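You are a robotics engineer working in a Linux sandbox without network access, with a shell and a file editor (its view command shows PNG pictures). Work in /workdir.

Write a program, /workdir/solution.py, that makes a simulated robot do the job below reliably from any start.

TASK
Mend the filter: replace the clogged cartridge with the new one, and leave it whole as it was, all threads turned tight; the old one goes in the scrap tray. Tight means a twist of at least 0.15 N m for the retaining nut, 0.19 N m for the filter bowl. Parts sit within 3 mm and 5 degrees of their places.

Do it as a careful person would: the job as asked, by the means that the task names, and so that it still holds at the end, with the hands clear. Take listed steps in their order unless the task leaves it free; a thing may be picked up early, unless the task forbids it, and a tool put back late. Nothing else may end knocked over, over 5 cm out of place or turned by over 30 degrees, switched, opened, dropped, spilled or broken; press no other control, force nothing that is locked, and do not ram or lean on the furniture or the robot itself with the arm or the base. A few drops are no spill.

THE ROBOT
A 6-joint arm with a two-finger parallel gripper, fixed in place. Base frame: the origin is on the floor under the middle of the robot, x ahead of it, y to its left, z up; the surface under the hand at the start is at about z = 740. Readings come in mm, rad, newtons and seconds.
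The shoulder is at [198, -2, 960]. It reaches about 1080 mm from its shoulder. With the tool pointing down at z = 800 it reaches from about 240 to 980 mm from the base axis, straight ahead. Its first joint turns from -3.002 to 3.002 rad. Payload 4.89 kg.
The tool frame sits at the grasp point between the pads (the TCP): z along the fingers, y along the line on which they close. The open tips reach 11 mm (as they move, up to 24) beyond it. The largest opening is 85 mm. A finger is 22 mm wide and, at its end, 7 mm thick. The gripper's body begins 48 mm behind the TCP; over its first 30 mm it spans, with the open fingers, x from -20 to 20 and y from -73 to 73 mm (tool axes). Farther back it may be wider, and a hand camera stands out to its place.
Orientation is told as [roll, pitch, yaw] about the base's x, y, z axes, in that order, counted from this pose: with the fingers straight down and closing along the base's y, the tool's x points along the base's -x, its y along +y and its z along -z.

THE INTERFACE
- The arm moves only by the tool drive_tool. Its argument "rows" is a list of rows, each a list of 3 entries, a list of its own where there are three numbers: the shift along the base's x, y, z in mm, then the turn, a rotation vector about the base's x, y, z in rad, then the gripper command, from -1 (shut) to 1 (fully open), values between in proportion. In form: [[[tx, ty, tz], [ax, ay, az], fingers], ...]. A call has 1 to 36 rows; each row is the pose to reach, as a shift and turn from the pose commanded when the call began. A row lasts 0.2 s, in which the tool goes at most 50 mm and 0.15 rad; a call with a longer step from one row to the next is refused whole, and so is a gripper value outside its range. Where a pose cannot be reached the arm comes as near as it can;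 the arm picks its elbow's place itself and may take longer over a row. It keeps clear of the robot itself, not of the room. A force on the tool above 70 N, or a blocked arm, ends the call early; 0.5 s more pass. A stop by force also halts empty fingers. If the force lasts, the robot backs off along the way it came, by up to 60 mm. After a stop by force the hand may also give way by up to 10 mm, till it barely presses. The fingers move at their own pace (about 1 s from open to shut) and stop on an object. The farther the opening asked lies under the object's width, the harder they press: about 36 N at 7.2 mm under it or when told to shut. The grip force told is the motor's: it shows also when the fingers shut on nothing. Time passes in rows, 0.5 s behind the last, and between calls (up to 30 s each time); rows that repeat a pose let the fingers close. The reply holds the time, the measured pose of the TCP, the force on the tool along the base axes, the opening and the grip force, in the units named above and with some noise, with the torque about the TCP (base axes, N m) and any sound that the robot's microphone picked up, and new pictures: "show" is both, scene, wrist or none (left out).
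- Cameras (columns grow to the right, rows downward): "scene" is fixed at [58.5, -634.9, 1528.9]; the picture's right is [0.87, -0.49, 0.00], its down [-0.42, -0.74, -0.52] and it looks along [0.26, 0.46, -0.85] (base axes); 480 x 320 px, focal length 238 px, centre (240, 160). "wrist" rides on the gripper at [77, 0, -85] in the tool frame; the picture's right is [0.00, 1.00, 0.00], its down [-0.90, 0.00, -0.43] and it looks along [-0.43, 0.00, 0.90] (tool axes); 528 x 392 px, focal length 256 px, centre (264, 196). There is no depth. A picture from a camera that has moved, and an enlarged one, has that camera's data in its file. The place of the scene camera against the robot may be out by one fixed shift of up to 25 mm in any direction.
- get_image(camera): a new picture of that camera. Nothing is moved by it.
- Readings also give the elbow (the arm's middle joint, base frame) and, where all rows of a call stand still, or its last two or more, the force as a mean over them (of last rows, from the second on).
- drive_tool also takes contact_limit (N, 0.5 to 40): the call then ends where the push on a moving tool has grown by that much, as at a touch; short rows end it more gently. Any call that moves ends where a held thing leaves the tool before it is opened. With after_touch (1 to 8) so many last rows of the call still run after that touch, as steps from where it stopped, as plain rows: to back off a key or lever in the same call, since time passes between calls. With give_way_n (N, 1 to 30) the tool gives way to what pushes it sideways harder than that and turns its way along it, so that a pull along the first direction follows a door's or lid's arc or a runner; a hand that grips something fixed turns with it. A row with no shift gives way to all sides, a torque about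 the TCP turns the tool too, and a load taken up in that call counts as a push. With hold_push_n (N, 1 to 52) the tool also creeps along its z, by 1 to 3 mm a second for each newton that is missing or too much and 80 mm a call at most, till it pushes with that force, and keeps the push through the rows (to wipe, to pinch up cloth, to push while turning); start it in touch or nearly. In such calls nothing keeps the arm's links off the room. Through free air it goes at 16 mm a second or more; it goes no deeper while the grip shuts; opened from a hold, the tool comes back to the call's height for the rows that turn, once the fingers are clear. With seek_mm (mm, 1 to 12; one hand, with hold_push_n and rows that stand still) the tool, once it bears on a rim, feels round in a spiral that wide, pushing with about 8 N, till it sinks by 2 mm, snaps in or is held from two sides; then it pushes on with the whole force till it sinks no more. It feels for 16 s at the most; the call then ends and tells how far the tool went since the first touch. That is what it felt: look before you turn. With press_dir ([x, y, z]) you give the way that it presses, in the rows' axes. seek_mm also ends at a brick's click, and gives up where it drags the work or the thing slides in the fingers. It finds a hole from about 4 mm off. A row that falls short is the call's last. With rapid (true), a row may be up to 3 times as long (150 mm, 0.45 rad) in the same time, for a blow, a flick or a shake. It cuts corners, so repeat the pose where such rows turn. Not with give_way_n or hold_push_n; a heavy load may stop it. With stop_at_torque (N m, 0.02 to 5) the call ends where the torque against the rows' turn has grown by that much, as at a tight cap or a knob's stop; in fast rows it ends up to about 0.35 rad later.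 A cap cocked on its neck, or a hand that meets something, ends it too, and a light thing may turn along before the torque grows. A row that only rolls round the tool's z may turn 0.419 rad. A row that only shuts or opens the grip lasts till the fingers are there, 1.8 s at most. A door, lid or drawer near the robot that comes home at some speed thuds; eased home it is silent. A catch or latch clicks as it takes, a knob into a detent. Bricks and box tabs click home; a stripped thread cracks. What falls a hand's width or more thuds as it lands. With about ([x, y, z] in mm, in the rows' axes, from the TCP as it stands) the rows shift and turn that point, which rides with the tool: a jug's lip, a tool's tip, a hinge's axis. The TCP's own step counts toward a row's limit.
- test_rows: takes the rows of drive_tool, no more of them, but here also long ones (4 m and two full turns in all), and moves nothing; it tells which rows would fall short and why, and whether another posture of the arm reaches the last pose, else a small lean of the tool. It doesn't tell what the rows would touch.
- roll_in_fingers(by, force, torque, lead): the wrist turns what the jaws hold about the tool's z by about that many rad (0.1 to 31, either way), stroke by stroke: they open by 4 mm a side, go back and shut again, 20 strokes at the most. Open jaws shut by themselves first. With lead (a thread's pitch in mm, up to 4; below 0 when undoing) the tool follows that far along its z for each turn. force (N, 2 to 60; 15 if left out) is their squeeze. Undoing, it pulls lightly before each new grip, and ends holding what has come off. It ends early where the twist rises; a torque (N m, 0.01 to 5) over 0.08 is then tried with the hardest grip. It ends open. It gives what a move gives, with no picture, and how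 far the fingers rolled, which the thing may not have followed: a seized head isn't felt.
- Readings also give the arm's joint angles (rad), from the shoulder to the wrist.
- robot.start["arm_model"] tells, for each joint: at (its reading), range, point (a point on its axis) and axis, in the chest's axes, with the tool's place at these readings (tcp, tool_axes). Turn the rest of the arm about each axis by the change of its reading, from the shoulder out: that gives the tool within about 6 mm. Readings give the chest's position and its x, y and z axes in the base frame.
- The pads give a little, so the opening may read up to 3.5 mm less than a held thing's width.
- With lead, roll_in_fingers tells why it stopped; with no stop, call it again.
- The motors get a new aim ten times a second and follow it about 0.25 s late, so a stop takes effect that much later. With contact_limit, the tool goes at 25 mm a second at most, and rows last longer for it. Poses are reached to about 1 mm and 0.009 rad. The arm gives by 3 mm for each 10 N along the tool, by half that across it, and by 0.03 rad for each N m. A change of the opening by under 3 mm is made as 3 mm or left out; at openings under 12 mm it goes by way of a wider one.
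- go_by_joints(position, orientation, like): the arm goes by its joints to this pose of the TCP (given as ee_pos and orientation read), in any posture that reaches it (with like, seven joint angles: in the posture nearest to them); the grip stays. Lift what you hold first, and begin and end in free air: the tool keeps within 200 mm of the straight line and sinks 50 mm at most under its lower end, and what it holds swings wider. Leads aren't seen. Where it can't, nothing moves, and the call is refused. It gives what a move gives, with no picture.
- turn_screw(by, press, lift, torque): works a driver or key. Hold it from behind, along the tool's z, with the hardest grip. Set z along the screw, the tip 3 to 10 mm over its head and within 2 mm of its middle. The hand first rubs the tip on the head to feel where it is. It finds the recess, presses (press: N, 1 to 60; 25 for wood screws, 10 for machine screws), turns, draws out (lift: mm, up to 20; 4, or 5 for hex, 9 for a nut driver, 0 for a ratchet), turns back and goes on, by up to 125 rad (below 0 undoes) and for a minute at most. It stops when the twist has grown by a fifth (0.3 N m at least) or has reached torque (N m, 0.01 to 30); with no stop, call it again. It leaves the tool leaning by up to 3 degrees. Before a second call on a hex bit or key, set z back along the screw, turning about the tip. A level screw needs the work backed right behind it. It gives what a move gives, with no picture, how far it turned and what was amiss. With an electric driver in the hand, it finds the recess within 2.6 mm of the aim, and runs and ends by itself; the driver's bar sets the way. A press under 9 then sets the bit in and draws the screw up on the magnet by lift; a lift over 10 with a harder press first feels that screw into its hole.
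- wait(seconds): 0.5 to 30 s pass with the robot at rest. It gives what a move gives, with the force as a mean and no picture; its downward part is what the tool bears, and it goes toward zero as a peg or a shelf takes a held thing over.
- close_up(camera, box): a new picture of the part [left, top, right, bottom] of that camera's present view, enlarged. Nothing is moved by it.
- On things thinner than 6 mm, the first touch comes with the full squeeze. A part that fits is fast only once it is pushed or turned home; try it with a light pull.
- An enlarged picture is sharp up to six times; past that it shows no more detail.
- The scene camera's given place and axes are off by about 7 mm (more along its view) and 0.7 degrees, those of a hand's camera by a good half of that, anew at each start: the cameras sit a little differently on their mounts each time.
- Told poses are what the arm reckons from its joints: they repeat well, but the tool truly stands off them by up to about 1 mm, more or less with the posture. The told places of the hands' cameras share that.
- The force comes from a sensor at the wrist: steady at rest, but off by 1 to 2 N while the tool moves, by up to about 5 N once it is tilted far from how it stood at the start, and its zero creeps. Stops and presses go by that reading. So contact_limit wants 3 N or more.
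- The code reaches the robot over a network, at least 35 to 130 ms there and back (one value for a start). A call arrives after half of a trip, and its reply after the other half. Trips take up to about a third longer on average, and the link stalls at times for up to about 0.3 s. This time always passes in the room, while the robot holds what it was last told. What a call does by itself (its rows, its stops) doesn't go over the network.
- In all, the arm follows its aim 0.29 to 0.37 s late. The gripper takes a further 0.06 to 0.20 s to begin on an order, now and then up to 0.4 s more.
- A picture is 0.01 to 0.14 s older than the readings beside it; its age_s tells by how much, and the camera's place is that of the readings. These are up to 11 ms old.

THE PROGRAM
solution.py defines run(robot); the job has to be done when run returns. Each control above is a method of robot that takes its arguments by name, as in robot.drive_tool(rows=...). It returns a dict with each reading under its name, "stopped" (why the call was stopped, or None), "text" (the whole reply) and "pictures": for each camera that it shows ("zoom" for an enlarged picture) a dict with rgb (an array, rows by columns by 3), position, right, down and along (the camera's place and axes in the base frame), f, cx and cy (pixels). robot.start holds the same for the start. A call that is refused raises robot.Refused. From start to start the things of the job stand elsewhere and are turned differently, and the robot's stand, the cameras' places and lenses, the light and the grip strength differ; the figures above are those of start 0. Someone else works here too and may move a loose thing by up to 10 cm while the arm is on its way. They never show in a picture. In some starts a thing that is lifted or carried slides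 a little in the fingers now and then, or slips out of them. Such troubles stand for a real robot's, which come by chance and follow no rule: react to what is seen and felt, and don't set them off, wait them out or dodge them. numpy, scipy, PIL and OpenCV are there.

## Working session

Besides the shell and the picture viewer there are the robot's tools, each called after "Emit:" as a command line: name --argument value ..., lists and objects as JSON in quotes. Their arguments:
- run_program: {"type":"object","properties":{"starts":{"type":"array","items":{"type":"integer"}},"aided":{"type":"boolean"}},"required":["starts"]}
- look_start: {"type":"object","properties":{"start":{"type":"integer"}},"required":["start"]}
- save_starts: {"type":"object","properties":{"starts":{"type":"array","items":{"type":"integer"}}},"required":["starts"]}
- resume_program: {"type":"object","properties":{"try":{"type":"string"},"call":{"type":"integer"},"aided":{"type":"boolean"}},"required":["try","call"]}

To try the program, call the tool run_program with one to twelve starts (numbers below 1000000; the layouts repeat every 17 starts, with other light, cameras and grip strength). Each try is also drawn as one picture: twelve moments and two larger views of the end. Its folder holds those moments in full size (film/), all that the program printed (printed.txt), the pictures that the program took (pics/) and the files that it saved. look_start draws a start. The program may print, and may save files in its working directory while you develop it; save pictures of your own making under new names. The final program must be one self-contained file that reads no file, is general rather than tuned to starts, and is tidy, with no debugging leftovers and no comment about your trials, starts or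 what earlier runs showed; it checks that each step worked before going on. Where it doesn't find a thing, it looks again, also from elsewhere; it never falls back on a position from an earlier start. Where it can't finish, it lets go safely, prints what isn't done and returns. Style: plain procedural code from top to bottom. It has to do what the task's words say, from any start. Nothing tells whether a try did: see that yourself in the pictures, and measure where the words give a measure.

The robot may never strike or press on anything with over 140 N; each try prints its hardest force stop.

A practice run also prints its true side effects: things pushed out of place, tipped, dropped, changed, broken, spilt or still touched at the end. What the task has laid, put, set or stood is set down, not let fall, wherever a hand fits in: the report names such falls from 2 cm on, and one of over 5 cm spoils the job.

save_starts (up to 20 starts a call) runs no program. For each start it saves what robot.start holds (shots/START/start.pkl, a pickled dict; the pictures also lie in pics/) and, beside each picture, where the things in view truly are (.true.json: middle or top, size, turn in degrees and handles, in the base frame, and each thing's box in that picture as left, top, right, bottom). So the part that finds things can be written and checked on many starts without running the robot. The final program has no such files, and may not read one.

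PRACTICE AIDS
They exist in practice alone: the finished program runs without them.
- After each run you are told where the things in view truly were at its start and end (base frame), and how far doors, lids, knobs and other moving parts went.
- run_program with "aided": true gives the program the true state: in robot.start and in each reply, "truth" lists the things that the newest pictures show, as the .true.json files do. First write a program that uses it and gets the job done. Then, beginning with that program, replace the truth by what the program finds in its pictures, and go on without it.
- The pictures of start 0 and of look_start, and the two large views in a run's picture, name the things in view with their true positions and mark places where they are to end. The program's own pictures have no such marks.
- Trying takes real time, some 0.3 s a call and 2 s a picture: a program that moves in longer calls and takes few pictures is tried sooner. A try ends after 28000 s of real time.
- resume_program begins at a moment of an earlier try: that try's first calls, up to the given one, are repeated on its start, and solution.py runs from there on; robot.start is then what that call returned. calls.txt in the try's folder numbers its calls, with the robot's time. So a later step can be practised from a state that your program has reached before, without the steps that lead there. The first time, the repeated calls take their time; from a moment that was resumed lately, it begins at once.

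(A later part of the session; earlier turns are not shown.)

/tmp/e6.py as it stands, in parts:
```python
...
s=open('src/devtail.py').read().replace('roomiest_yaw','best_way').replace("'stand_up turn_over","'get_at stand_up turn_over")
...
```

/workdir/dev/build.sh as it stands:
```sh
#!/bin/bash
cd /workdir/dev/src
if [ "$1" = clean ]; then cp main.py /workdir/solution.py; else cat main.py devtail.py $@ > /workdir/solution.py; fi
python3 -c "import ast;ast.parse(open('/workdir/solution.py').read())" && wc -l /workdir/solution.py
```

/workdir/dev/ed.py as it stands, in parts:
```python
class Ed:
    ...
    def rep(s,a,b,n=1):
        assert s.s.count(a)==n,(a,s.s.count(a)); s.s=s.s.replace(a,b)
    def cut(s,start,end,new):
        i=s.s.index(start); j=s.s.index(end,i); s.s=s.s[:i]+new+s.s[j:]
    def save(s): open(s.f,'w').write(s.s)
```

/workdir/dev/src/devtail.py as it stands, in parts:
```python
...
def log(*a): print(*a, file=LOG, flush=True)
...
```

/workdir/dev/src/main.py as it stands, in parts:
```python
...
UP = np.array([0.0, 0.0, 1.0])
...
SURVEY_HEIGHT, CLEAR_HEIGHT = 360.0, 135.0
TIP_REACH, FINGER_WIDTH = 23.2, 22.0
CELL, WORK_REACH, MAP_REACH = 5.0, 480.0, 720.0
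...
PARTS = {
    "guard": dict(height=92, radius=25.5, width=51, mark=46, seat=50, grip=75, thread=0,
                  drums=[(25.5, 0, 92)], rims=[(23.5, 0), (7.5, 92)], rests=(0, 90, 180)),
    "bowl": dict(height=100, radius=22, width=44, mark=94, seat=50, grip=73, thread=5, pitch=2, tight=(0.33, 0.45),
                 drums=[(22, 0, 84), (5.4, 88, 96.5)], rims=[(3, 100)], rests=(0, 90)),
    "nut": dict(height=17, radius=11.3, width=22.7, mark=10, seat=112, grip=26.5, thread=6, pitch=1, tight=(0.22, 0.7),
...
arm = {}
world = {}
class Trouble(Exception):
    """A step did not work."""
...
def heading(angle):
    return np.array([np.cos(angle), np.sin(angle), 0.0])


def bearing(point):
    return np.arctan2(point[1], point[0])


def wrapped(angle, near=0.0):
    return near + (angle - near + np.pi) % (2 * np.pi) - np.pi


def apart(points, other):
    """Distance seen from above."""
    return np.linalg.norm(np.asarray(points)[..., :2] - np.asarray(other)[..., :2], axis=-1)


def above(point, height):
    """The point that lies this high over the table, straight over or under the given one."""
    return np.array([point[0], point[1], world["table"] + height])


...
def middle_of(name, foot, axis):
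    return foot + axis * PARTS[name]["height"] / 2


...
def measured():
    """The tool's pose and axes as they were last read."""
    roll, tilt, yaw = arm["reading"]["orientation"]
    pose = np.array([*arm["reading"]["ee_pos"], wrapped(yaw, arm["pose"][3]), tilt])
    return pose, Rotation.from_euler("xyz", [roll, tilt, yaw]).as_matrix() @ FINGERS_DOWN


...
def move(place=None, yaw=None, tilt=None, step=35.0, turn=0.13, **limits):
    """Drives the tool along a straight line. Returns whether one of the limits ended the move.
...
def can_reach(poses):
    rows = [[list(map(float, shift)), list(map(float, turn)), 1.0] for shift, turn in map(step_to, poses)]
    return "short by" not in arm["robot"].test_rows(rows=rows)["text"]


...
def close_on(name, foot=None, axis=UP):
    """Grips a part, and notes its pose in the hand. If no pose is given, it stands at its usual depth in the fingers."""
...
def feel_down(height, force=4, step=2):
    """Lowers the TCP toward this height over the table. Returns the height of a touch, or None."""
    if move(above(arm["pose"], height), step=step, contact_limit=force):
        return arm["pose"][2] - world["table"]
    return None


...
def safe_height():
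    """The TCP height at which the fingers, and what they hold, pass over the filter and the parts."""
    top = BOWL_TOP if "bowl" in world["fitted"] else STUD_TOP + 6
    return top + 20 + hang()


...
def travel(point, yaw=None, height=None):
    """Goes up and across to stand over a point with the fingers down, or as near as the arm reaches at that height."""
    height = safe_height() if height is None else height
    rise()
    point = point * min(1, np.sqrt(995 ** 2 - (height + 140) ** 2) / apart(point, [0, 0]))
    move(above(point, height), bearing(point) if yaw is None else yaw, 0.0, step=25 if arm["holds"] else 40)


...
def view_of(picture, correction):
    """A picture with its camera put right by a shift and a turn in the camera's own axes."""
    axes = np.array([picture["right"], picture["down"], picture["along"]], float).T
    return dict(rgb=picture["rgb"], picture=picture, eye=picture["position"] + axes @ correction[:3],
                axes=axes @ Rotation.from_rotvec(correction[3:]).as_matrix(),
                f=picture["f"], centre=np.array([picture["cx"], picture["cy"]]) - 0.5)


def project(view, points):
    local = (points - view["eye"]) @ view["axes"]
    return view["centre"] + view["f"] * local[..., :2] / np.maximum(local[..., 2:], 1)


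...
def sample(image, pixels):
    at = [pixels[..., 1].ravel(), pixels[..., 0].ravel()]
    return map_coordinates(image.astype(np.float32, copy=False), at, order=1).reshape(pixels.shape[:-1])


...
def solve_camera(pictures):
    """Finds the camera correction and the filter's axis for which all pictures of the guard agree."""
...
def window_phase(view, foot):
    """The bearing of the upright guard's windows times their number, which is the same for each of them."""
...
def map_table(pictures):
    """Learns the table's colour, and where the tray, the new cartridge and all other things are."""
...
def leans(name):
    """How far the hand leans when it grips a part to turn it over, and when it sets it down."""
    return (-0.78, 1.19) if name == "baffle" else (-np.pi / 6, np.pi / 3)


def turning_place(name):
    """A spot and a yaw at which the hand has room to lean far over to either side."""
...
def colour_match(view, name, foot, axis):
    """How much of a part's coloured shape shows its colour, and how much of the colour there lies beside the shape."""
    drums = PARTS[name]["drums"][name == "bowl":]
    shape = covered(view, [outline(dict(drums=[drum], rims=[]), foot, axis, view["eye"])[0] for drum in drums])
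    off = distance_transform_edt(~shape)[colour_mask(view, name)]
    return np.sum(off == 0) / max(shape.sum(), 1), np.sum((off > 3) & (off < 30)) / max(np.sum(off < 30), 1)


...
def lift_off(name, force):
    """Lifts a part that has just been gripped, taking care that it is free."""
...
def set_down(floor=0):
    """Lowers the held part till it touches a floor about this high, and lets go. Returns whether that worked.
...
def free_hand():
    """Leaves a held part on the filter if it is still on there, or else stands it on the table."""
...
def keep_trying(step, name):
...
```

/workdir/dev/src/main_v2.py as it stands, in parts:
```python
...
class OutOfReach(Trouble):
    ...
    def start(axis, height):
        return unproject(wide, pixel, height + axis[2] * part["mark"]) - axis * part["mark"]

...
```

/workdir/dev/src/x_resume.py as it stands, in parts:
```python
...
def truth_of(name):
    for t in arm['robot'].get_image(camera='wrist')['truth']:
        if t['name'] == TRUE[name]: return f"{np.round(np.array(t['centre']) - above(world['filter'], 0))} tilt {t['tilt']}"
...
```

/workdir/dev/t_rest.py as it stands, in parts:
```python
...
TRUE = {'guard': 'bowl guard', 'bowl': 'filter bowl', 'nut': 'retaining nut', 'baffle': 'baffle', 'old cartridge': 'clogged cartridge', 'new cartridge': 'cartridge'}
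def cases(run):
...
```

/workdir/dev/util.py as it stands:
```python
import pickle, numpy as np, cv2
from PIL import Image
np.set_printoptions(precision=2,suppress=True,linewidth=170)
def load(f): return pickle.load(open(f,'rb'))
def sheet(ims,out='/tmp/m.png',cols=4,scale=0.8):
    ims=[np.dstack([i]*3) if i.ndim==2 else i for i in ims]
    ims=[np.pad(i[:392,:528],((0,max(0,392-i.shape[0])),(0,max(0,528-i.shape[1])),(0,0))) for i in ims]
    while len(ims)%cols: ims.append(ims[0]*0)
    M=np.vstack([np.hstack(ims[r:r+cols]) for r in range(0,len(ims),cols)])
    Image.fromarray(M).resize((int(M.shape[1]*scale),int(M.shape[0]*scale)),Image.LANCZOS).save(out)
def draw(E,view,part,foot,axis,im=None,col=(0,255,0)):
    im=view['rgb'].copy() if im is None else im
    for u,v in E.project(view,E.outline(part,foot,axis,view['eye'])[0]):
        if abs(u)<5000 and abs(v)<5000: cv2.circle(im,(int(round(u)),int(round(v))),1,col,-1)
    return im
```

View /tmp/m.png

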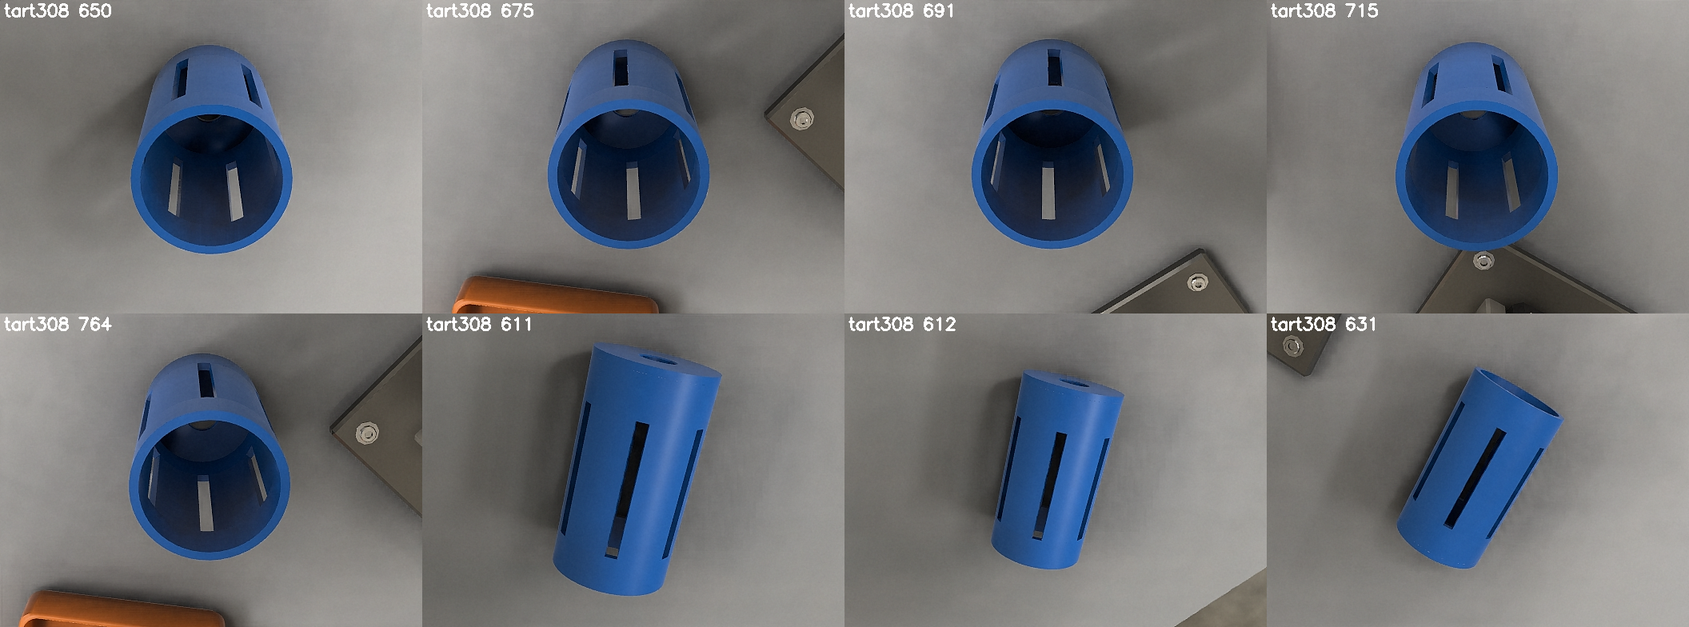

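```bash
cd /workdir/dev; cat > t_open.py <<'E'
import sys,glob,re; sys.path.insert(0,'src')
import main as E
from util import *
from t_rest import cases, TRUE
from multiprocessing import Pool
def one(c):
    run,w,z,px,name,old=c
    if not old: return
    m=re.findall(r'\[([^\]]*)\]',old)
    foot,axis=[np.array(x.split(),float) for x in m]
    if abs(axis[2])<0.95: return
    d=load(f'{run}/p{w:04d}.pkl'); E.world.update(d['world'])
    T=[t for t in d['truth'] or [] if t['name']==TRUE[name] and 'centre' in t]
    view=E.view_of(load(f'{run}/p{z[0]:04d}.pkl')['pic'],E.world['correction'])
    top=foot+axis*92*(axis[2]>0)
    ring=np.array([E.heading(a) for a in np.linspace(0,2*np.pi,36)])
    v=[np.median(E.sample(view['rgb'].max(2),E.project(view,top+r*ring))) for r in (12,16,20,24)]
    return run[-12:],w,T[0]['tilt'] if T else None,axis[2],np.round(np.array(v[:3])/v[3],2),v[3]
C=[c for run in sorted(glob.glob('../runs/0[2-9]*')) if glob.glob(run+'/log.txt') for c in cases(run) if c[4]=='guard']
R=[r for r in Pool().map(one,C,1) if r]
print(len(R))
R.sort(key=lambda r:r[4][1])
for r in R[:45]+R[-5:]: print(*r)
E
python3 t_open.py
```

```text
136
044_start308 831 None 1.0 [0.31 0.34 0.42] 152.08934
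044_start308 690 180 1.0 [0.3  0.35 0.44] 154.96294
044_start308 763 180 1.0 [0.33 0.35 0.44] 150.5487
044_start308 674 180 -1.0 [0.31 0.36 0.44] 154.71509
044_start308 649 180 1.0 [0.35 0.38 0.45] 160.58524
044_start308 807 180 1.0 [0.34 0.38 0.47] 155.86305
044_start308 738 180 1.0 [0.34 0.39 0.48] 146.29521
/025_start21 93 180 1.0 [0.35 0.4  0.54] 124.81041
044_start308 714 None 1.0 [0.41 0.4  0.45] 153.95822
044_start308 783 None 1.0 [0.41 0.4  0.48] 166.81804
030_start117 45 None 1.0 [0.98 0.96 0.98] 118.087585
030_start117 434 None 1.0 [0.99 0.97 0.99] 127.67741
/025_start28 46 0 1.0 [0.98 0.98 0.98] 112.49397
/026_start21 112 0 1.0 [0.97 0.98 0.99] 120.4613
/026_start25 507 0 1.0 [0.99 0.98 0.98] 122.62203
044_start300 532 0 1.0 [0.98 0.98 1.  ] 126.06862
/020_start11 436 0 1.0 [1.   0.99 1.  ] 114.18465
/021_start19 45 0 1.0 [0.99 0.99 1.  ] 105.30533
s/021_start9 431 0 1.0 [1.01 0.99 1.  ] 128.39185
/024_start14 259 0 1.0 [0.99 0.99 0.99] 115.56552
/026_start25 491 0 1.0 [1.01 0.99 0.99] 114.43614
029_start110 435 0 1.0 [1.   0.99 0.99] 123.196594
042_start118 46 0 1.0 [1.02 0.99 1.01] 131.03162
044_start300 46 0 1.0 [0.99 0.99 1.  ] 126.6434
044_start300 478 0 1.0 [0.98 0.99 1.  ] 124.46559
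044_start303 523 0 1.0 [1.01 0.99 0.99] 114.74643
044_start304 85 0 1.0 [1.   0.99 0.99] 135.00656
044_start304 523 0 1.0 [0.98 0.99 0.99] 153.74883
044_start304 597 0 1.0 [0.99 0.99 0.99] 138.10648
044_start307 502 0 1.0 [0.97 0.99 1.  ] 128.3869
/020_start11 45 0 1.0 [0.99 1.   1.01] 115.09709
s/020_start3 45 0 1.0 [1. 1. 1.] 135.18747
/021_start15 433 0 1.0 [1.   1.   0.99] 119.2119
/022_start14 997 None 1.0 [1.02 1.   1.  ] 119.325775
/025_start25 45 0 1.0 [1. 1. 1.] 111.47027
/025_start26 102 0 1.0 [0.98 1.   0.99] 132.97928
/026_start21 538 0 1.0 [1. 1. 1.] 118.19683
/026_start25 46 0 1.0 [1.   1.   0.99] 127.76347
/026_start29 1066 0 1.0 [1.01 1.   1.  ] 141.48962
/026_start29 1082 0 1.0 [1.01 1.   1.  ] 143.90265
030_start121 47 None 1.0 [1.   1.   0.99] 131.7904
030_start121 436 None 1.0 [1. 1. 1.] 127.13435
042_start118 571 0 1.0 [1.   1.   0.99] 123.400185
s/042_start8 47 0 1.0 [1. 1. 1.] 143.02121
044_start303 581 0 1.0 [1.03 1.   1.  ] 123.19226
/042_start23 589 0 1.0 [1.05 1.04 1.03] 108.51373
044_start306 47 0 1.0 [1.05 1.04 1.02] 148.7583
/021_start12 45 0 1.0 [1.06 1.05 1.05] 108.11403
044_start301 283 0 1.0 [1.07 1.05 1.03] 132.2915
044_start306 532 0 1.0 [1.04 1.05 1.03] 140.91887
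```

```bash
cd /workdir; cat dev/src/x_resume.py; cat dev/src/x_drop.py; cat dev/ed.py; cat runs/043_start206/printed.txt; tail -5 runs/043_start206/calls.txt; ls runs/043_start206 runs/043_start206/pics | head -30; cat runs/044_start311/printed.txt; grep -n "FAULT\|TRUTH baffle" runs/044_start311/log.txt | tail
```

```text
import glob
def restore(robot, run, call):
    arm.update(robot=robot, reading=robot.start, pose=np.zeros(5), opening=85, holds=None)
    arm["pose"][3] = bearing(robot.start['ee_pos'])
    arm["pose"], arm["axes"] = measured()
    fs = sorted(glob.glob(f'/workdir/runs/{run}/p0*.pkl'))
    D = [pickle.load(open(f, 'rb')) for f in fs if int(f[-8:-4]) <= call]
    world.update(D[-1]['world']); world['failures'] = 0
    d = D[0]; A = Rotation.from_euler('xyz', d['r']['orientation']).as_matrix() @ FINGERS_DOWN
    lens = view_of(d['pic'], np.zeros(6))
    arm["lens"] = dict(lens, eye=(lens["eye"] - d['r']['ee_pos']) @ A, axes=A.T @ lens["axes"])
    global find
    f, find = find, lambda *a: None
    tray = world['tray']; map_table([d['pic'] for d in D[:4]]); find = f; world['tray'] = tray
def truth_of(name):
    for t in arm['robot'].get_image(camera='wrist')['truth']:
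        if t['name'] == TRUE[name]: return f"{np.round(np.array(t['centre']) - above(world['filter'], 0))} tilt {t['tilt']}"
def recover(name):
    n = DEV['n']
    for k in range(2):
        try:
            world['failures'] = k; free_hand(); stand_up(name); print('| up', truth_of(name), DEV['n'] - n); return True
        except Trouble as t:
            print('| FAIL', t, truth_of(name), end=' ')
    print()
def drop(name, height=None, tilt=0.0, at=None):
    try:
        stand_up(name); spot, yaw = turning_place(name); pick_up(name)
    except Trouble as t:
        print('skip', name, t); return
    travel(spot if at is None else world['filter'] + at, yaw)
    move(tilt=tilt)
    if height: move(above(arm['pose'], height))
    let_go(); world['lost at'] = arm['pose'][:3]; rise()
    travel(world['lost at'], height=250)
    print('drop', name, height, tilt, '->', truth_of(name), end=' ')
    return recover(name)
def invert(name):
    stand_up(name); spot, yaw = turning_place(name); pick_up(name); travel(spot, yaw); set_down(); find(name)
    for k in range(1 if name == 'baffle' else 2):
        foot, axis = world['loose'][name]
        world['loose'][name] = foot + axis * PARTS[name]['height'], -axis
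        turn_over(name, yaw)
        foot, axis = world['loose'][name]
        world['loose'][name] = foot + axis * PARTS[name]['height'], -axis
    world['lost at'] = middle_of(name, *world['loose'].pop(name))
    travel(world['lost at'], height=250)
    print('invert', name, '->', truth_of(name), end=' ')
    return recover(name)
def away(name):
    if name in world['loose'] and stands_on_table(name): pick_up(name); park(name)
def _run(robot):
    restore(robot, '021_start14', 225)
    for k in range(5): invert('baffle')
class Ed:
    def __init__(s,f='/workdir/dev/src/main.py'): s.f=f; s.s=open(f).read()
    def rep(s,a,b,n=1):
        assert s.s.count(a)==n,(a,s.s.count(a)); s.s=s.s.replace(a,b)
    def cut(s,start,end,new):
        i=s.s.index(start); j=s.s.index(end,i); s.s=s.s[:i]+new+s.s[j:]
    def save(s): open(s.f,'w').write(s.s)
Trying again: the nut slipped out of the fingers.
Trying again: the nut is nowhere to be seen.
Trying again: the nut is nowhere to be seen.
Trying again: the nut is nowhere to be seen.
Trying again: the nut is nowhere to be seen.
Trying again: the nut is nowhere to be seen.
Trying again: the nut is nowhere to be seen.
Trying again: the nut is nowhere to be seen.
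Stopped because the nut is nowhere to be seen. Not done: taking off the nut, taking off the baffle, taking off the old cartridge, fitting the new cartridge, fitting the baffle, fitting the nut, fitting the bowl, fitting the guard.
358 722.9 s drive_tool
359 723.0 s get_image
360 725.6 s drive_tool
361 725.7 s get_image
362 729.0 s drive_tool
runs/043_start206:
calls.txt
film
film.png
pics
printed.txt
solution.py

runs/043_start206/pics:
000_scene.json
000_scene.png
000_wrist.json
000_wrist.png
002_wrist.json
002_wrist.png
005_wrist.json
005_wrist.png
007_wrist.json
007_wrist.png
010_wrist.json
010_wrist.png
012_wrist.json
012_wrist.png
014_zoom.json
014_zoom.png
017_zoom.json
017_zoom.png
019_zoom.json
019_zoom.png
022_zoom.json
FAULT (1, 'baffle') [-22.  44. 178.] call 258
Trying again: the baffle slipped out of the fingers.
Trying again: the baffle is nowhere to be seen.
Trying again: the baffle is nowhere to be seen.
Trying again: the baffle is nowhere to be seen.
Trying again: the baffle is nowhere to be seen.
Trying again: the baffle is nowhere to be seen.
Trying again: the baffle is nowhere to be seen.
Trying again: the baffle is nowhere to be seen.
Stopped because the baffle is nowhere to be seen. Not done: fitting the baffle, fitting the nut, fitting the bowl, fitting the guard.
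calls 437 cpu 21
41:  19      TRUTH baffle [600.0, 470.0, 846.0] yaw -90.0 tilt 0
405: 198        TRUTH baffle [600.0, 470.0, 847.0] yaw -90.0 tilt 0
418: 205            TRUTH baffle [541.0, 590.0, 745.0] yaw -115.0 tilt 0
554: 255        TRUTH baffle [541.0, 590.0, 746.0] yaw -115.0 tilt 0
559:FAULT
```

View /workdir/runs/043_start206/film.png

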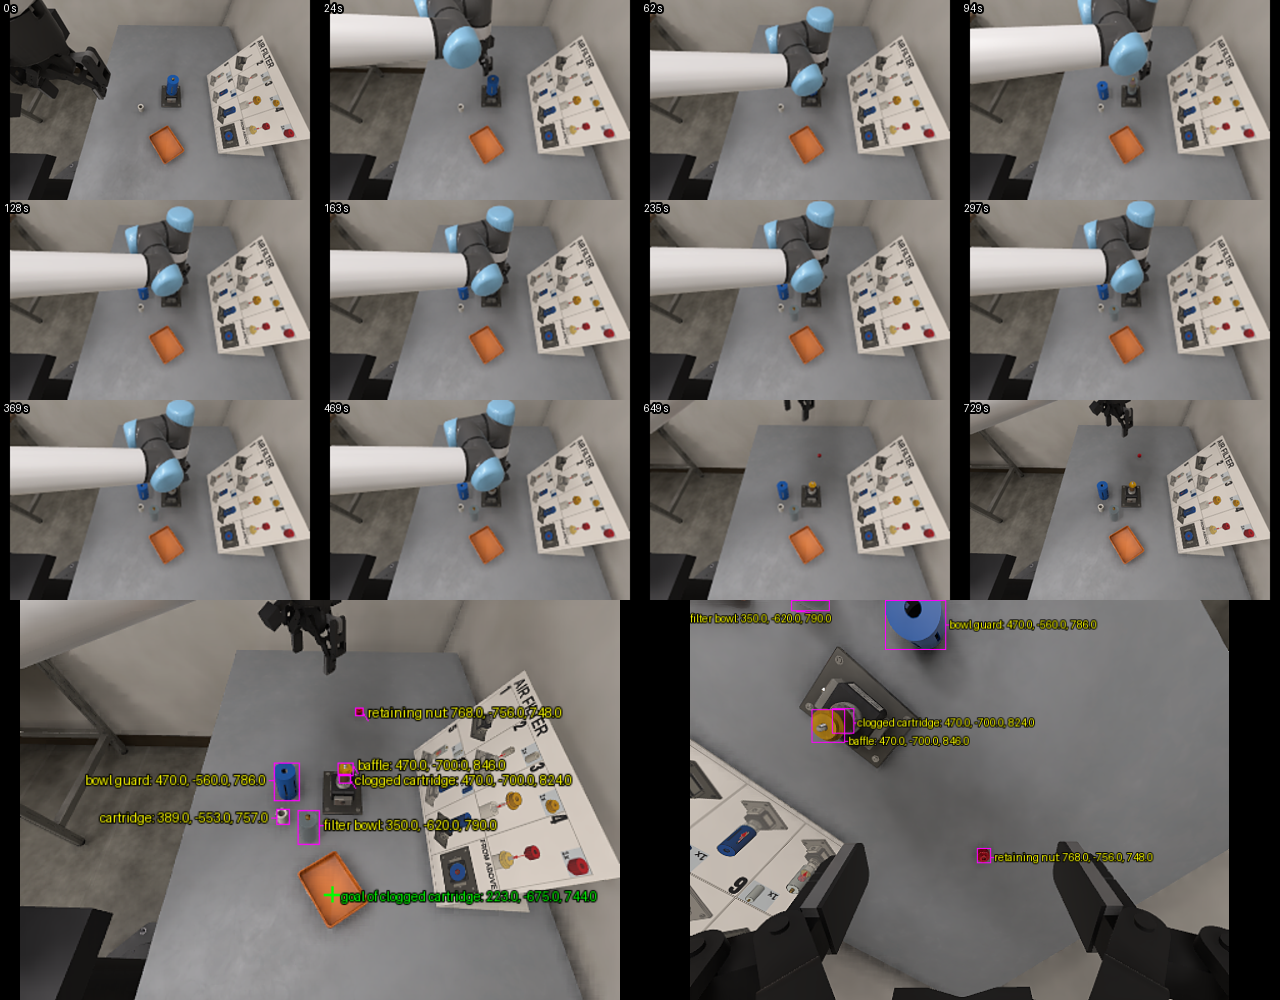

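```bash
cd /workdir; ls runs/043_start206/pics/*.png | xargs -n1 basename | tr '\n' ' '; cat runs/043_start206/pics/005_wrist.json; echo; sed -n 190,225p runs/043_start206/calls.txt; grep -n "get_image\|close_up" runs/043_start206/calls.txt | sed -n 1,60p | tr '\n' ';'
```

```text
000_scene.png 000_wrist.png 002_wrist.png 005_wrist.png 007_wrist.png 010_wrist.png 012_wrist.png 014_zoom.png 017_zoom.png 019_zoom.png 022_zoom.png 024_zoom.png 027_zoom.png 037_wrist.png 038_zoom.png 040_zoom.png 058_wrist.png 059_zoom.png 062_zoom.png 121_wrist.png 122_zoom.png 123_zoom.png 125_zoom.png 227_zoom.png 229_wrist.png 231_wrist.png 233_wrist.png 235_wrist.png 237_wrist.png 240_wrist.png 242_wrist.png 244_wrist.png 246_wrist.png 248_wrist.png 250_zoom.png 252_wrist.png 254_wrist.png 256_wrist.png 258_wrist.png 261_wrist.png 263_wrist.png 265_wrist.png 267_wrist.png 269_wrist.png 271_wrist.png 273_zoom.png 275_wrist.png 277_wrist.png 279_wrist.png 282_wrist.png 284_wrist.png 286_wrist.png 288_wrist.png 290_wrist.png 292_wrist.png 294_wrist.png 296_zoom.png 298_wrist.png 300_wrist.png 302_wrist.png 305_wrist.png 307_wrist.png 309_wrist.png 311_wrist.png 313_wrist.png 315_wrist.png 317_wrist.png 319_zoom.png 321_wrist.png 323_wrist.png 325_wrist.png 328_wrist.png 330_wrist.png 332_wrist.png 334_wrist.png 336_wrist.png 338_wrist.png 340_wrist.png 342_zoom.png 344_wrist.png 346_wrist.png 348_wrist.png 350_wrist.png 353_wrist.png 355_wrist.png 357_wrist.png 359_wrist.png 361_wrist.png 363_wrist.png 365_zoom.png 367_wrist.png 369_wrist.png 371_wrist.png 373_wrist.png 375_wrist.png 378_wrist.png 380_wrist.png 382_wrist.png 384_wrist.png 386_wrist.png 388_zoom.png 390_wrist.png 392_wrist.png 394_wrist.png 396_wrist.png 398_wrist.png 400_wrist.png 402_wrist.png 405_wrist.png 407_wrist.png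 409_wrist.png {"position": [187.4, -526.3, 1184.5], "right": [0.827, 0.5623, -0.0013], "down": [0.507, -0.7445, 0.4344], "along": [0.2432, -0.3599, -0.9008], "f": 255.7, "cx": 264.0, "cy": 196.0, "age_s": 0.04}
190 485.4 s drive_tool
191 485.4 s get_image
192 488.3 s drive_tool
193 488.4 s get_image
194 490.9 s drive_tool
195 490.9 s get_image
196 493.6 s drive_tool
197 493.7 s get_image
198 496.9 s drive_tool
199 497.0 s get_image
200 499.4 s drive_tool
201 499.5 s get_image
202 502.3 s drive_tool
203 502.4 s get_image
204 505.1 s drive_tool
205 505.1 s get_image
206 507.9 s drive_tool
207 508.0 s get_image
208 511.4 s drive_tool
209 511.5 s close_up
210 514.1 s drive_tool
211 514.2 s get_image
212 516.6 s drive_tool
213 516.7 s get_image
214 519.5 s drive_tool
215 519.6 s get_image
216 522.2 s drive_tool
217 522.3 s get_image
218 524.9 s drive_tool
219 525.0 s get_image
220 528.3 s drive_tool
221 528.4 s get_image
222 530.8 s drive_tool
223 530.9 s get_image
224 533.7 s drive_tool
225 533.8 s get_image
2:2 3.1 s get_image;4:4 5.9 s get_image;6:6 8.6 s get_image;8:8 11.3 s get_image;10:10 14.1 s get_image;12:12 15.7 s close_up;14:14 17.4 s close_up;16:16 20.8 s close_up;18:18 24.3 s close_up;20:20 27.7 s close_up;22:22 31.2 s close_up;29:29 52.9 s get_image;30:30 53.1 s close_up;32:32 55.7 s close_up;45:45 90.7 s get_image;46:46 90.9 s close_up;48:48 94.2 s close_up;94:94 223.5 s get_image;95:95 223.7 s close_up;96:96 224.2 s close_up;98:98 230.2 s close_up;187:187 480.2 s close_up;189:189 482.9 s get_image;191:191 485.4 s get_image;193:193 488.4 s get_image;195:195 490.9 s get_image;197:197 493.7 s get_image;199:199 497.0 s get_image;201:201 499.5 s get_image;203:203 502.4 s get_image;205:205 505.1 s get_image;207:207 508.0 s get_image;209:209 511.5 s close_up;211:211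 514.2 s get_image;213:213 516.7 s get_image;215:215 519.6 s get_image;217:217 522.3 s get_image;219:219 525.0 s get_image;221:221 528.4 s get_image;223:223 530.9 s get_image;225:225 533.8 s get_image;227:227 536.0 s get_image;229:229 538.7 s get_image;231:231 542.2 s close_up;233:233 544.9 s get_image;235:235 547.4 s get_image;237:237 550.5 s get_image;239:239 553.4 s get_image;241:241 556.1 s get_image;243:243 559.4 s get_image;245:245 561.9 s get_image;247:247 564.9 s get_image;249:249 567.0 s get_image;251:251 569.9 s get_image;253:253 573.4 s close_up;255:255 576.1 s get_image;257:257 578.7 s get_image;259:259 581.6 s get_image;261:261 584.3 s get_image;263:263 587.2 s get_image;
```

```bash
cd /workdir/dev; cat > e1.py <<'E'
from ed import Ed
e=Ed()
e.rep("rims=[(23.5, 0), (7.5, 92)]","rims=[(22.6, 0), (7.5, 92)]")
e.rep('''def trial_poses(view''','''def open_end_up(view, foot, axis):
    """Whether the guard, standing on either end, shows its dark inside within a bright rim."""
    top = foot + axis * PARTS["guard"]["height"] * (axis[2] > 0)
    ring = np.array([heading(angle) for angle in np.linspace(0, 2 * np.pi, 36)])
    inside, rim = (np.median(sample(view["rgb"].max(2), project(view, top + radius * ring))) for radius in (16, 24))
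    return inside < 0.7 * rim


def trial_poses(view''')
e.s=e.s.replace("trial_poses","possible_poses")
e.rep('''            filled, spilt = colour_match(view, name, foot, axis)
''','''            if name == "guard" and abs(axis[2]) > 0.95 and open_end_up(view, foot, axis) == (axis[2] > 0):
                foot, axis = foot + axis * part["height"], -axis
            filled, spilt = colour_match(view, name, foot, axis)
''')
e.save()
E
python3 e1.py; grep -n "possible_poses" src/main.py
cat > src/x_206.py <<'E'

import json
from PIL import Image
def saved(run, name):
    d = json.load(open(f'/workdir/runs/{run}/pics/{name}.json')); d['rgb'] = np.array(Image.open(f'/workdir/runs/{run}/pics/{name}.png').convert('RGB'))
    return d
def restore206(robot):
    run = '043_start206'
    arm.update(robot=robot, reading=robot.start, pose=np.zeros(5), opening=85, holds=None)
    arm["pose"][3] = bearing(robot.start['ee_pos'])
    arm["pose"], arm["axes"] = measured()
    lens = view_of(robot.get_image(camera='wrist')["pictures"]["wrist"], np.zeros(6))
    arm["lens"] = dict(lens, eye=(lens["eye"] - arm["pose"][:3]) @ arm["axes"], axes=arm["axes"].T @ lens["axes"])
    world.update(table=740.3, correction=np.zeros(6), grey=np.full(3, 110.0), loose={}, failures=0, fitted={"baffle", "old cartridge"}, filter=np.array([470., -700, 740.3]))
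    for k in range(2): solve_camera([saved(run, f'{n:03d}_zoom') for n in (14, 17, 19, 22, 24, 27)])
    world['windows'] = window_phase(view_of(saved(run, '017_zoom'), world["correction"]), above(world["filter"], 50))
    global find
    f, find = find, lambda *a: None
    map_table([saved(run, f'{n:03d}_wrist') for n in (2, 5, 7, 10)]); find = f
    world['loose'] = {n: (above(p, 0), UP) for n, p in (('guard', (470, -560)), ('bowl', (350, -620)), ('new cartridge', (389, -553)))}
    world['lost at'] = world['filter']
E
cat > src/x_reach.py <<'E'
def _run(robot):
    restore206(robot)
    travel(world['filter'], height=250)
    for b in (-0.78, -1.2, 1.08):
        for h in (27, 72, 135):
            row = []
            for lean in (0, 0.3, 0.4, 0.5, 0.6, 0.78):
                lo, hi = 850, 1250
                for k in range(6):
                    r = (lo + hi) / 2
                    path = [np.array([*above(700 * heading(a), 300), a, 0]) for a in np.linspace(-0.9, b, 4)]
                    ok = can_reach(path + [np.array([*above(r * heading(b), h), b, -lean])])
                    lo, hi = (r, hi) if ok else (lo, r)
                row.append(round(lo))
            print(b, h, row)
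E
./build.sh x_resume.py x_206.py x_reach.py
```

```text
731:def possible_poses(view, pixel, name, slants, floors, count):
751:                for foot, axis in possible_poses(wide, pixel, name, on_end, [0], 1) for shift in (0, -5, 5)]
752:    lying = possible_poses(wide, pixel, name, [slant for slant in part["rests"] if slant % 180], [0], max(part["mark"] // 2, 12))
753:    askew = (possible_poses(wide, pixel, name, on_end, [8, 50, 100], 1)
754:             + possible_poses(wide, pixel, name, (40, 90, 140)[:len(on_end) + 1], [4, 50], 6))
1401 /workdir/solution.py
```

Emit:
resume_program --try "043_start206" --call 186 --aided true

```text
start 206: the program ran to its end; ended at 506 s after 219 calls; force stops 0; side effects: none; picture: runs/045_start206/film.png
truly, at the start (base frame, mm): cartridge middle [389.0, -553.0, 757.0], turned 143.0 degrees; bowl guard middle [470.0, -700.0, 836.0], turned -180.0 degrees; scrap tray top [223.0, -675.0, 744.0], turned -147.0 degrees; scrap tray middle [223.0, -675.0, 752.0], turned -147.0 degrees
truly, at the end (base frame, mm): cartridge middle [389.0, -553.0, 757.0], turned 143.0 degrees; baffle middle [470.0, -700.0, 846.0], turned -180.0 degrees; filter bowl middle [350.0, -620.0, 790.0], turned -53.0 degrees; bowl guard middle [470.0, -560.0, 786.0], turned -174.0 degrees; clogged cartridge middle [470.0, -700.0, 824.0], turned -180.0 degrees; scrap tray top [223.0, -675.0, 744.0], turned -147.0 degrees; leaflet middle [399.0, -995.0, 873.0], turned 178.0 degrees; scrap tray middle [223.0, -675.0, 752.0], turned -147.0 degrees
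-0.78 27 [969, 1038, 1056, 1069, 1088, 1106]
-0.78 72 [962, 1031, 1056, 1069, 1088, 1106]
-0.78 135 [956, 1025, 1050, 1069, 1088, 1106]
-1.2 27 [944, 1012, 1031, 1050, 1062, 1081]
-1.2 72 [944, 1012, 1031, 1050, 1069, 1088]
-1.2 135 [931, 1006, 1025, 1044, 1062, 1088]
Traceback (most recent call last):
  File "solution.py", line 1311, in run
    try: _run(Spy(robot))
         ~~~~^^^^^^^^^^^^
  File "solution.py", line 1398, in _run
    ok = can_reach(path + [np.array([*above(r * heading(b), h), b, -lean])])
  File "solution.py", line 175, in can_reach
    return "short by" not in arm["robot"].test_rows(rows=rows)["text"]
                             ~~~~~~~~~~~~~~~~~~~~~~^^^^^^^^^^^
  File "solution.py", line 1257, in g
    r = f(**kw); DEV['n'] += 1
Refused: 1626.059588954352 is not a number from -1500 to 1500

calls 218 cpu 7
```

```bash
cd /workdir; python3 - <<'E'
import pickle,glob,json,numpy as np
S=set()
for f in sorted(glob.glob('shots/*/start.pkl')):
    d=pickle.load(open(f,'rb'))
    j=d['arm_model']
    k=f.split('/')[1]
    g=None
    for t in glob.glob(f'shots/{k}/pics/*.true.json'):
        T=json.load(open(t)); T=T if isinstance(T,list) else T.get('things',T)
        for x in T:
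            if x.get('name')=='bowl guard' and 'centre' in x: g=x['centre']
    J=j['joints'] if isinstance(j,dict) else j
    print(k,g and (g[:2],round(np.hypot(g[0],g[1])),round(np.hypot(g[0]-60,g[1]))),np.round(J[0]['point']),d.get('chest_position'),len(J))
print(j); print(d.keys())
E
```

```text
Traceback (most recent call last):
  File "<stdin>", line 12, in <module>
KeyError: 'joints'
```

```bash
cd /workdir; python3 - <<'E'
import pickle,glob,json,numpy as np
for f in sorted(glob.glob('shots/*/start.pkl')):
    d=pickle.load(open(f,'rb'))
    j=d['arm_model']
    k=f.split('/')[1]
    g=None
    for t in glob.glob(f'shots/{k}/pics/*.true.json'):
        T=json.load(open(t)); T=T if isinstance(T,list) else T.get('things',T)
        for x in T:
            if x.get('name')=='bowl guard' and 'centre' in x: g=x['centre']
    print(k,g and (g[:2],round(np.hypot(g[0],g[1])),round(np.hypot(g[0]-60,g[1]))),str(j)[:150] if k in '013' else '',[d[a] for a in d if 'chest' in a][:1])
print(j); print(d.keys())
E
```

```text
0 ([620.0, -650.0], 898, 858) {'at': [-1.58249, -0.00192, 0.0, 1.61879, 1.61809, 1.57097, -1.58284], 'range': [[-2.96706, 2.96706], [-1.65806, 1.95477], [0.0, 0.0], [0.03491, 2.862 [[-0.0, -0.0, 959.9]]
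1 ([470.0, -700.0], 843, 811) {'at': [-1.48632, -0.11362, 0.0, 1.85686, 1.74201, 1.57045, -1.4858], 'range': [[-2.96706, 2.96706], [-1.65806, 1.95477], [0.0, 0.0], [0.03491, 2.8623 [[-0.0, -0.2, 960.1]]
10 ([600.0, 470.0], 762, 716)  [[-0.1, 0.0, 959.9]]
11 ([470.0, -650.0], 802, 769)  [[-0.2, 0.1, 959.8]]
12 ([600.0, 470.0], 762, 716)  [[0.1, -0.2, 959.9]]
13 ([600.0, 570.0], 828, 785) {'at': [1.12644, -0.02217, 0.0, 1.77256, 1.74917, 1.56853, 1.12661], 'range': [[-2.96706, 2.96706], [-1.65806, 1.95477], [0.0, 0.0], [0.03491, 2.86234 [[-0.1, -0.1, 960.2]]
14 ([520.0, -700.0], 872, 838)  [[-0.1, 0.0, 960.1]]
15 ([420.0, -650.0], 774, 743)  [[-0.1, 0.2, 960.1]]
16 ([520.0, -750.0], 913, 880)  [[0.2, -0.0, 959.8]]
2 ([470.0, -700.0], 843, 811)  [[-0.0, 0.0, 960.2]]
3 ([620.0, -650.0], 898, 858) {'at': [-1.96821, 0.14416, 0.0, 1.5399, 1.68564, 1.56888, -1.96838], 'range': [[-2.96706, 2.96706], [-1.65806, 1.95477], [0.0, 0.0], [0.03491, 2.86234 [[-0.1, -0.1, 960.1]]
4 ([520.0, -700.0], 872, 838)  [[-0.1, -0.1, 960.0]]
5 ([600.0, 470.0], 762, 716)  [[0.2, 0.1, 960.2]]
6 ([600.0, 570.0], 828, 785)  [[0.1, -0.0, 959.9]]
7 ([520.0, -650.0], 832, 796)  [[0.0, -0.0, 959.9]]
8 ([570.0, -650.0], 865, 826)  [[-0.1, 0.0, 959.9]]
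9 ([600.0, 470.0], 762, 716)  [[0.1, -0.0, 960.0]]
{'at': [0.80093, -0.13299, 0.0, 1.76994, 1.63712, 1.57097, 0.80233], 'range': [[-2.96706, 2.96706], [-1.65806, 1.95477], [0.0, 0.0], [0.03491, 2.86234], [-1.15192, 4.76475], [-2.96706, 2.96706], [-3.05433, 3.05433]], 'point': [[60.0, 0.0, 0.0], [-39.1, 96.1, 0.0], [-39.1, 96.1, 0.0], [15.7, -35.6, 421.2], [288.0, 245.2, 395.4], [196.8, 333.6, 395.4], [266.4, 405.4, 295.4]], 'axis': [[0.0, 0.0, 1.0], [-0.718, 0.696, 0.0], [0.0, 0.0, 0.0], [-0.718, 0.696, 0.0], [0.718, -0.696, 0.0], [-0.696, -0.718, -0.0002], [0.0002, 0.0001, -1.0]], 'slides': [False, False, False, False, False, False, False], 'tcp': [266.5, 405.5, 153.3], 'tool_axes': [[-1.0, 0.0014, -0.0002], [0.0014, 1.0, 0.0001], [0.0002, 0.0001, -1.0]]}
dict_keys(['stopped', 'text', 'time', 'ee_pos', 'orientation', 'force', 'ft_torque', 'grip_width', 'grasp_force', 'joint angles', 'elbow', 'chest position', 'chest axes', 'pictures', 'arm_model'])
```

```bash
cd /workdir/dev; cat > e2.py <<'E'
from ed import Ed
e=Ed()
e.rep('''CELL, WORK_REACH, MAP_REACH = 5.0, 480.0, 720.0
''','''CELL, WORK_REACH, MAP_REACH = 5.0, 480.0, 720.0
UPRIGHT_REACH, LEANING_REACH = 920.0, 1100.0
''')
e.rep('''def tool_axes(yaw, tilt):''','''def no_farther(point, radius):
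    """The point, drawn toward the robot if it lies beyond this radius."""
    return point[:3] * min(1, radius / apart(point, [0, 0]))


def tool_axes(yaw, tilt):''')
e.rep('''        move(above(arm["pose"], max(arm["pose"][2] - world["table"], CLEAR_HEIGHT)), step=15)
        move(tilt=0.0)
''','''        height = max(arm["pose"][2] - world["table"], CLEAR_HEIGHT)
        move(above(arm["pose"], height), step=15)
        move(above(no_farther(arm["pose"], UPRIGHT_REACH), height), tilt=0.0)
''')
e.rep('''    point = point * min(1, np.sqrt(995 ** 2 - (height + 140) ** 2) / apart(point, [0, 0]))
''','''    point = no_farther(point, np.sqrt(995 ** 2 - (height + 140) ** 2))
''')
e.rep('''    return 330 < apart(point, [0, 0]) < 990 and apart(point''','''    return 330 < apart(point, [0, 0]) < LEANING_REACH and apart(point''')
e.rep('''def get_at(name):
    """Finds a part, and moves the guard or the bowl away if that leaves the hand no room to grip it."""
    find(name)
''','''def grip_leaning(name, yaw, tilt, back, gap):
    """Grips a loose part with the hand leaning and the TCP this far short of its middle, and lifts it off."""
    foot, axis = world["loose"][name]
    middle = middle_of(name, foot, axis)
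    place = middle - back * heading(yaw)
    level = max(TIP_REACH * np.cos(tilt) - FINGER_WIDTH / 2 * np.sin(tilt) + 1.6, 2 * (middle[2] - world["table"]) - 20)
    arm["opening"] = 2 * PARTS[name]["radius"] + gap
    travel(no_farther(place, UPRIGHT_REACH), yaw)
    move(above(place, safe_height()), tilt=tilt)
    touch = feel_down(level, step=4)
    if touch is not None and touch > level + 5:
        raise Trouble(f"something is in the way of the {name}")
    if touch is not None:
        move(arm["pose"][:3] + 3 * UP)
    close_on(name, foot, axis)
    lift_off(name, 15)


def draw_in(name):
    """Brings a part closer that is too far out for the upright hand. Fingers that point outward reach farther."""
    foot, axis = world["loose"][name]
    outward = bearing(middle_of(name, foot, axis))
    grips = 2 if PARTS[name]["height"] > 60 else 4
    swing = wrapped(grips * (bearing(axis) - outward)) / grips if abs(axis[2]) < 0.97 else 0
    spot, yaw = turning_place(name)
    grip_leaning(name, outward + np.clip(swing, -0.7, 0.7), -0.55, 10, 30)
    move(above(arm["pose"][:3] - 30 * heading(outward), safe_height()), step=15)
    move(above(spot, safe_height()), yaw, step=25)
    set_down()
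    free_hand()


def get_at(name):
    """Finds a part, brings it closer if it is far out, and moves the guard or the bowl away if the hand has no room."""
    find(name)
    if apart(middle_of(name, *world["loose"][name]), [0, 0]) > UPRIGHT_REACH:
        draw_in(name)
        find(name)
''')
e.cut('''    middle, ahead = middle_of(name, foot, axis), heading(yaw)
''','''    move(above(arm["pose"], 100))
''','''    middle = middle_of(name, foot, axis)
    first, last = leans(name)
    share = min(np.arccos(max(axis[2], -1)) / (last - first), 1)
    high_after = part["radius"] if axis[2] < -0.99 else part["height"] / 2
    back = 14 if name == "baffle" else max(21 - high_after, 0) * share
    grip_leaning(name, yaw, first * share, back, 18)
''')
e.rep('''    raise Trouble(f"the {name} is nowhere to be seen")
''','''    raise Trouble(f"the {name} is nowhere to be seen within reach")
''')
e.save()
E
python3 e2.py; grep -n "def turn_over" -A22 src/main.py
cat > src/x_go.py <<'E'
def _run(robot):
    restore206(robot)
    keep_trying(strip, 'nut')
    print('nut', truth_of('nut'))
E
./build.sh x_resume.py x_206.py x_go.py
```

```text
999:def turn_over(name, yaw):
1000-    """Grips a part with the hand leaning one way and sets it down with the hand leaning the other way.
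1001-
1002-    That is a quarter turn at most, which lays an inverted part on its side and stands a lying one up.
1003-    The flat baffle is turned further, till it tips onto its face.
1004-    """
1005-    part = PARTS[name]
1006-    foot, axis = world["loose"][name]
1007-    middle = middle_of(name, foot, axis)
1008-    first, last = leans(name)
1009-    share = min(np.arccos(max(axis[2], -1)) / (last - first), 1)
1010-    high_after = part["radius"] if axis[2] < -0.99 else part["height"] / 2
1011-    back = 14 if name == "baffle" else max(21 - high_after, 0) * share
1012-    grip_leaning(name, yaw, first * share, back, 18)
1013-    move(above(arm["pose"], 100))
1014-    move(tilt=last * share)
1015-    move(arm["pose"][:3] + (middle - middle_of(name, *held_pose())) * [1, 1, 0])
1016-    set_down()
1017-
1018-
1019-def stand_up(name):
1020-    """Finds a part and, if it has fallen, gets it to stand upright on the table again."""
1021-    for _ in range(7):
1421 /workdir/solution.py
```

Emit:
resume_program --try "043_start206" --call 186 --aided true

```text
start 206: the program ran to its end; ended at 652 s after 70 calls; force stops 0; side effects: none; picture: runs/046_start206/film.png
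truly, at the start (base frame, mm): cartridge middle [389.0, -553.0, 757.0], turned 143.0 degrees; bowl guard middle [470.0, -700.0, 836.0], turned -180.0 degrees; scrap tray top [223.0, -675.0, 744.0], turned -147.0 degrees; scrap tray middle [223.0, -675.0, 752.0], turned -147.0 degrees
truly, at the end (base frame, mm): cartridge middle [389.0, -553.0, 757.0], turned 143.0 degrees; baffle middle [470.0, -700.0, 846.0], turned -180.0 degrees; retaining nut middle [374.0, -440.0, 748.0], turned -24.0 degrees; filter bowl middle [350.0, -620.0, 790.0], turned -53.0 degrees; bowl guard middle [470.0, -560.0, 786.0], turned -174.0 degrees; clogged cartridge middle [470.0, -700.0, 824.0], turned -180.0 degrees; scrap tray top [223.0, -675.0, 744.0], turned -147.0 degrees; scrap tray middle [223.0, -675.0, 752.0], turned -147.0 degrees
nut [-96. 260.   8.] tilt 0
calls 70 cpu 22
```

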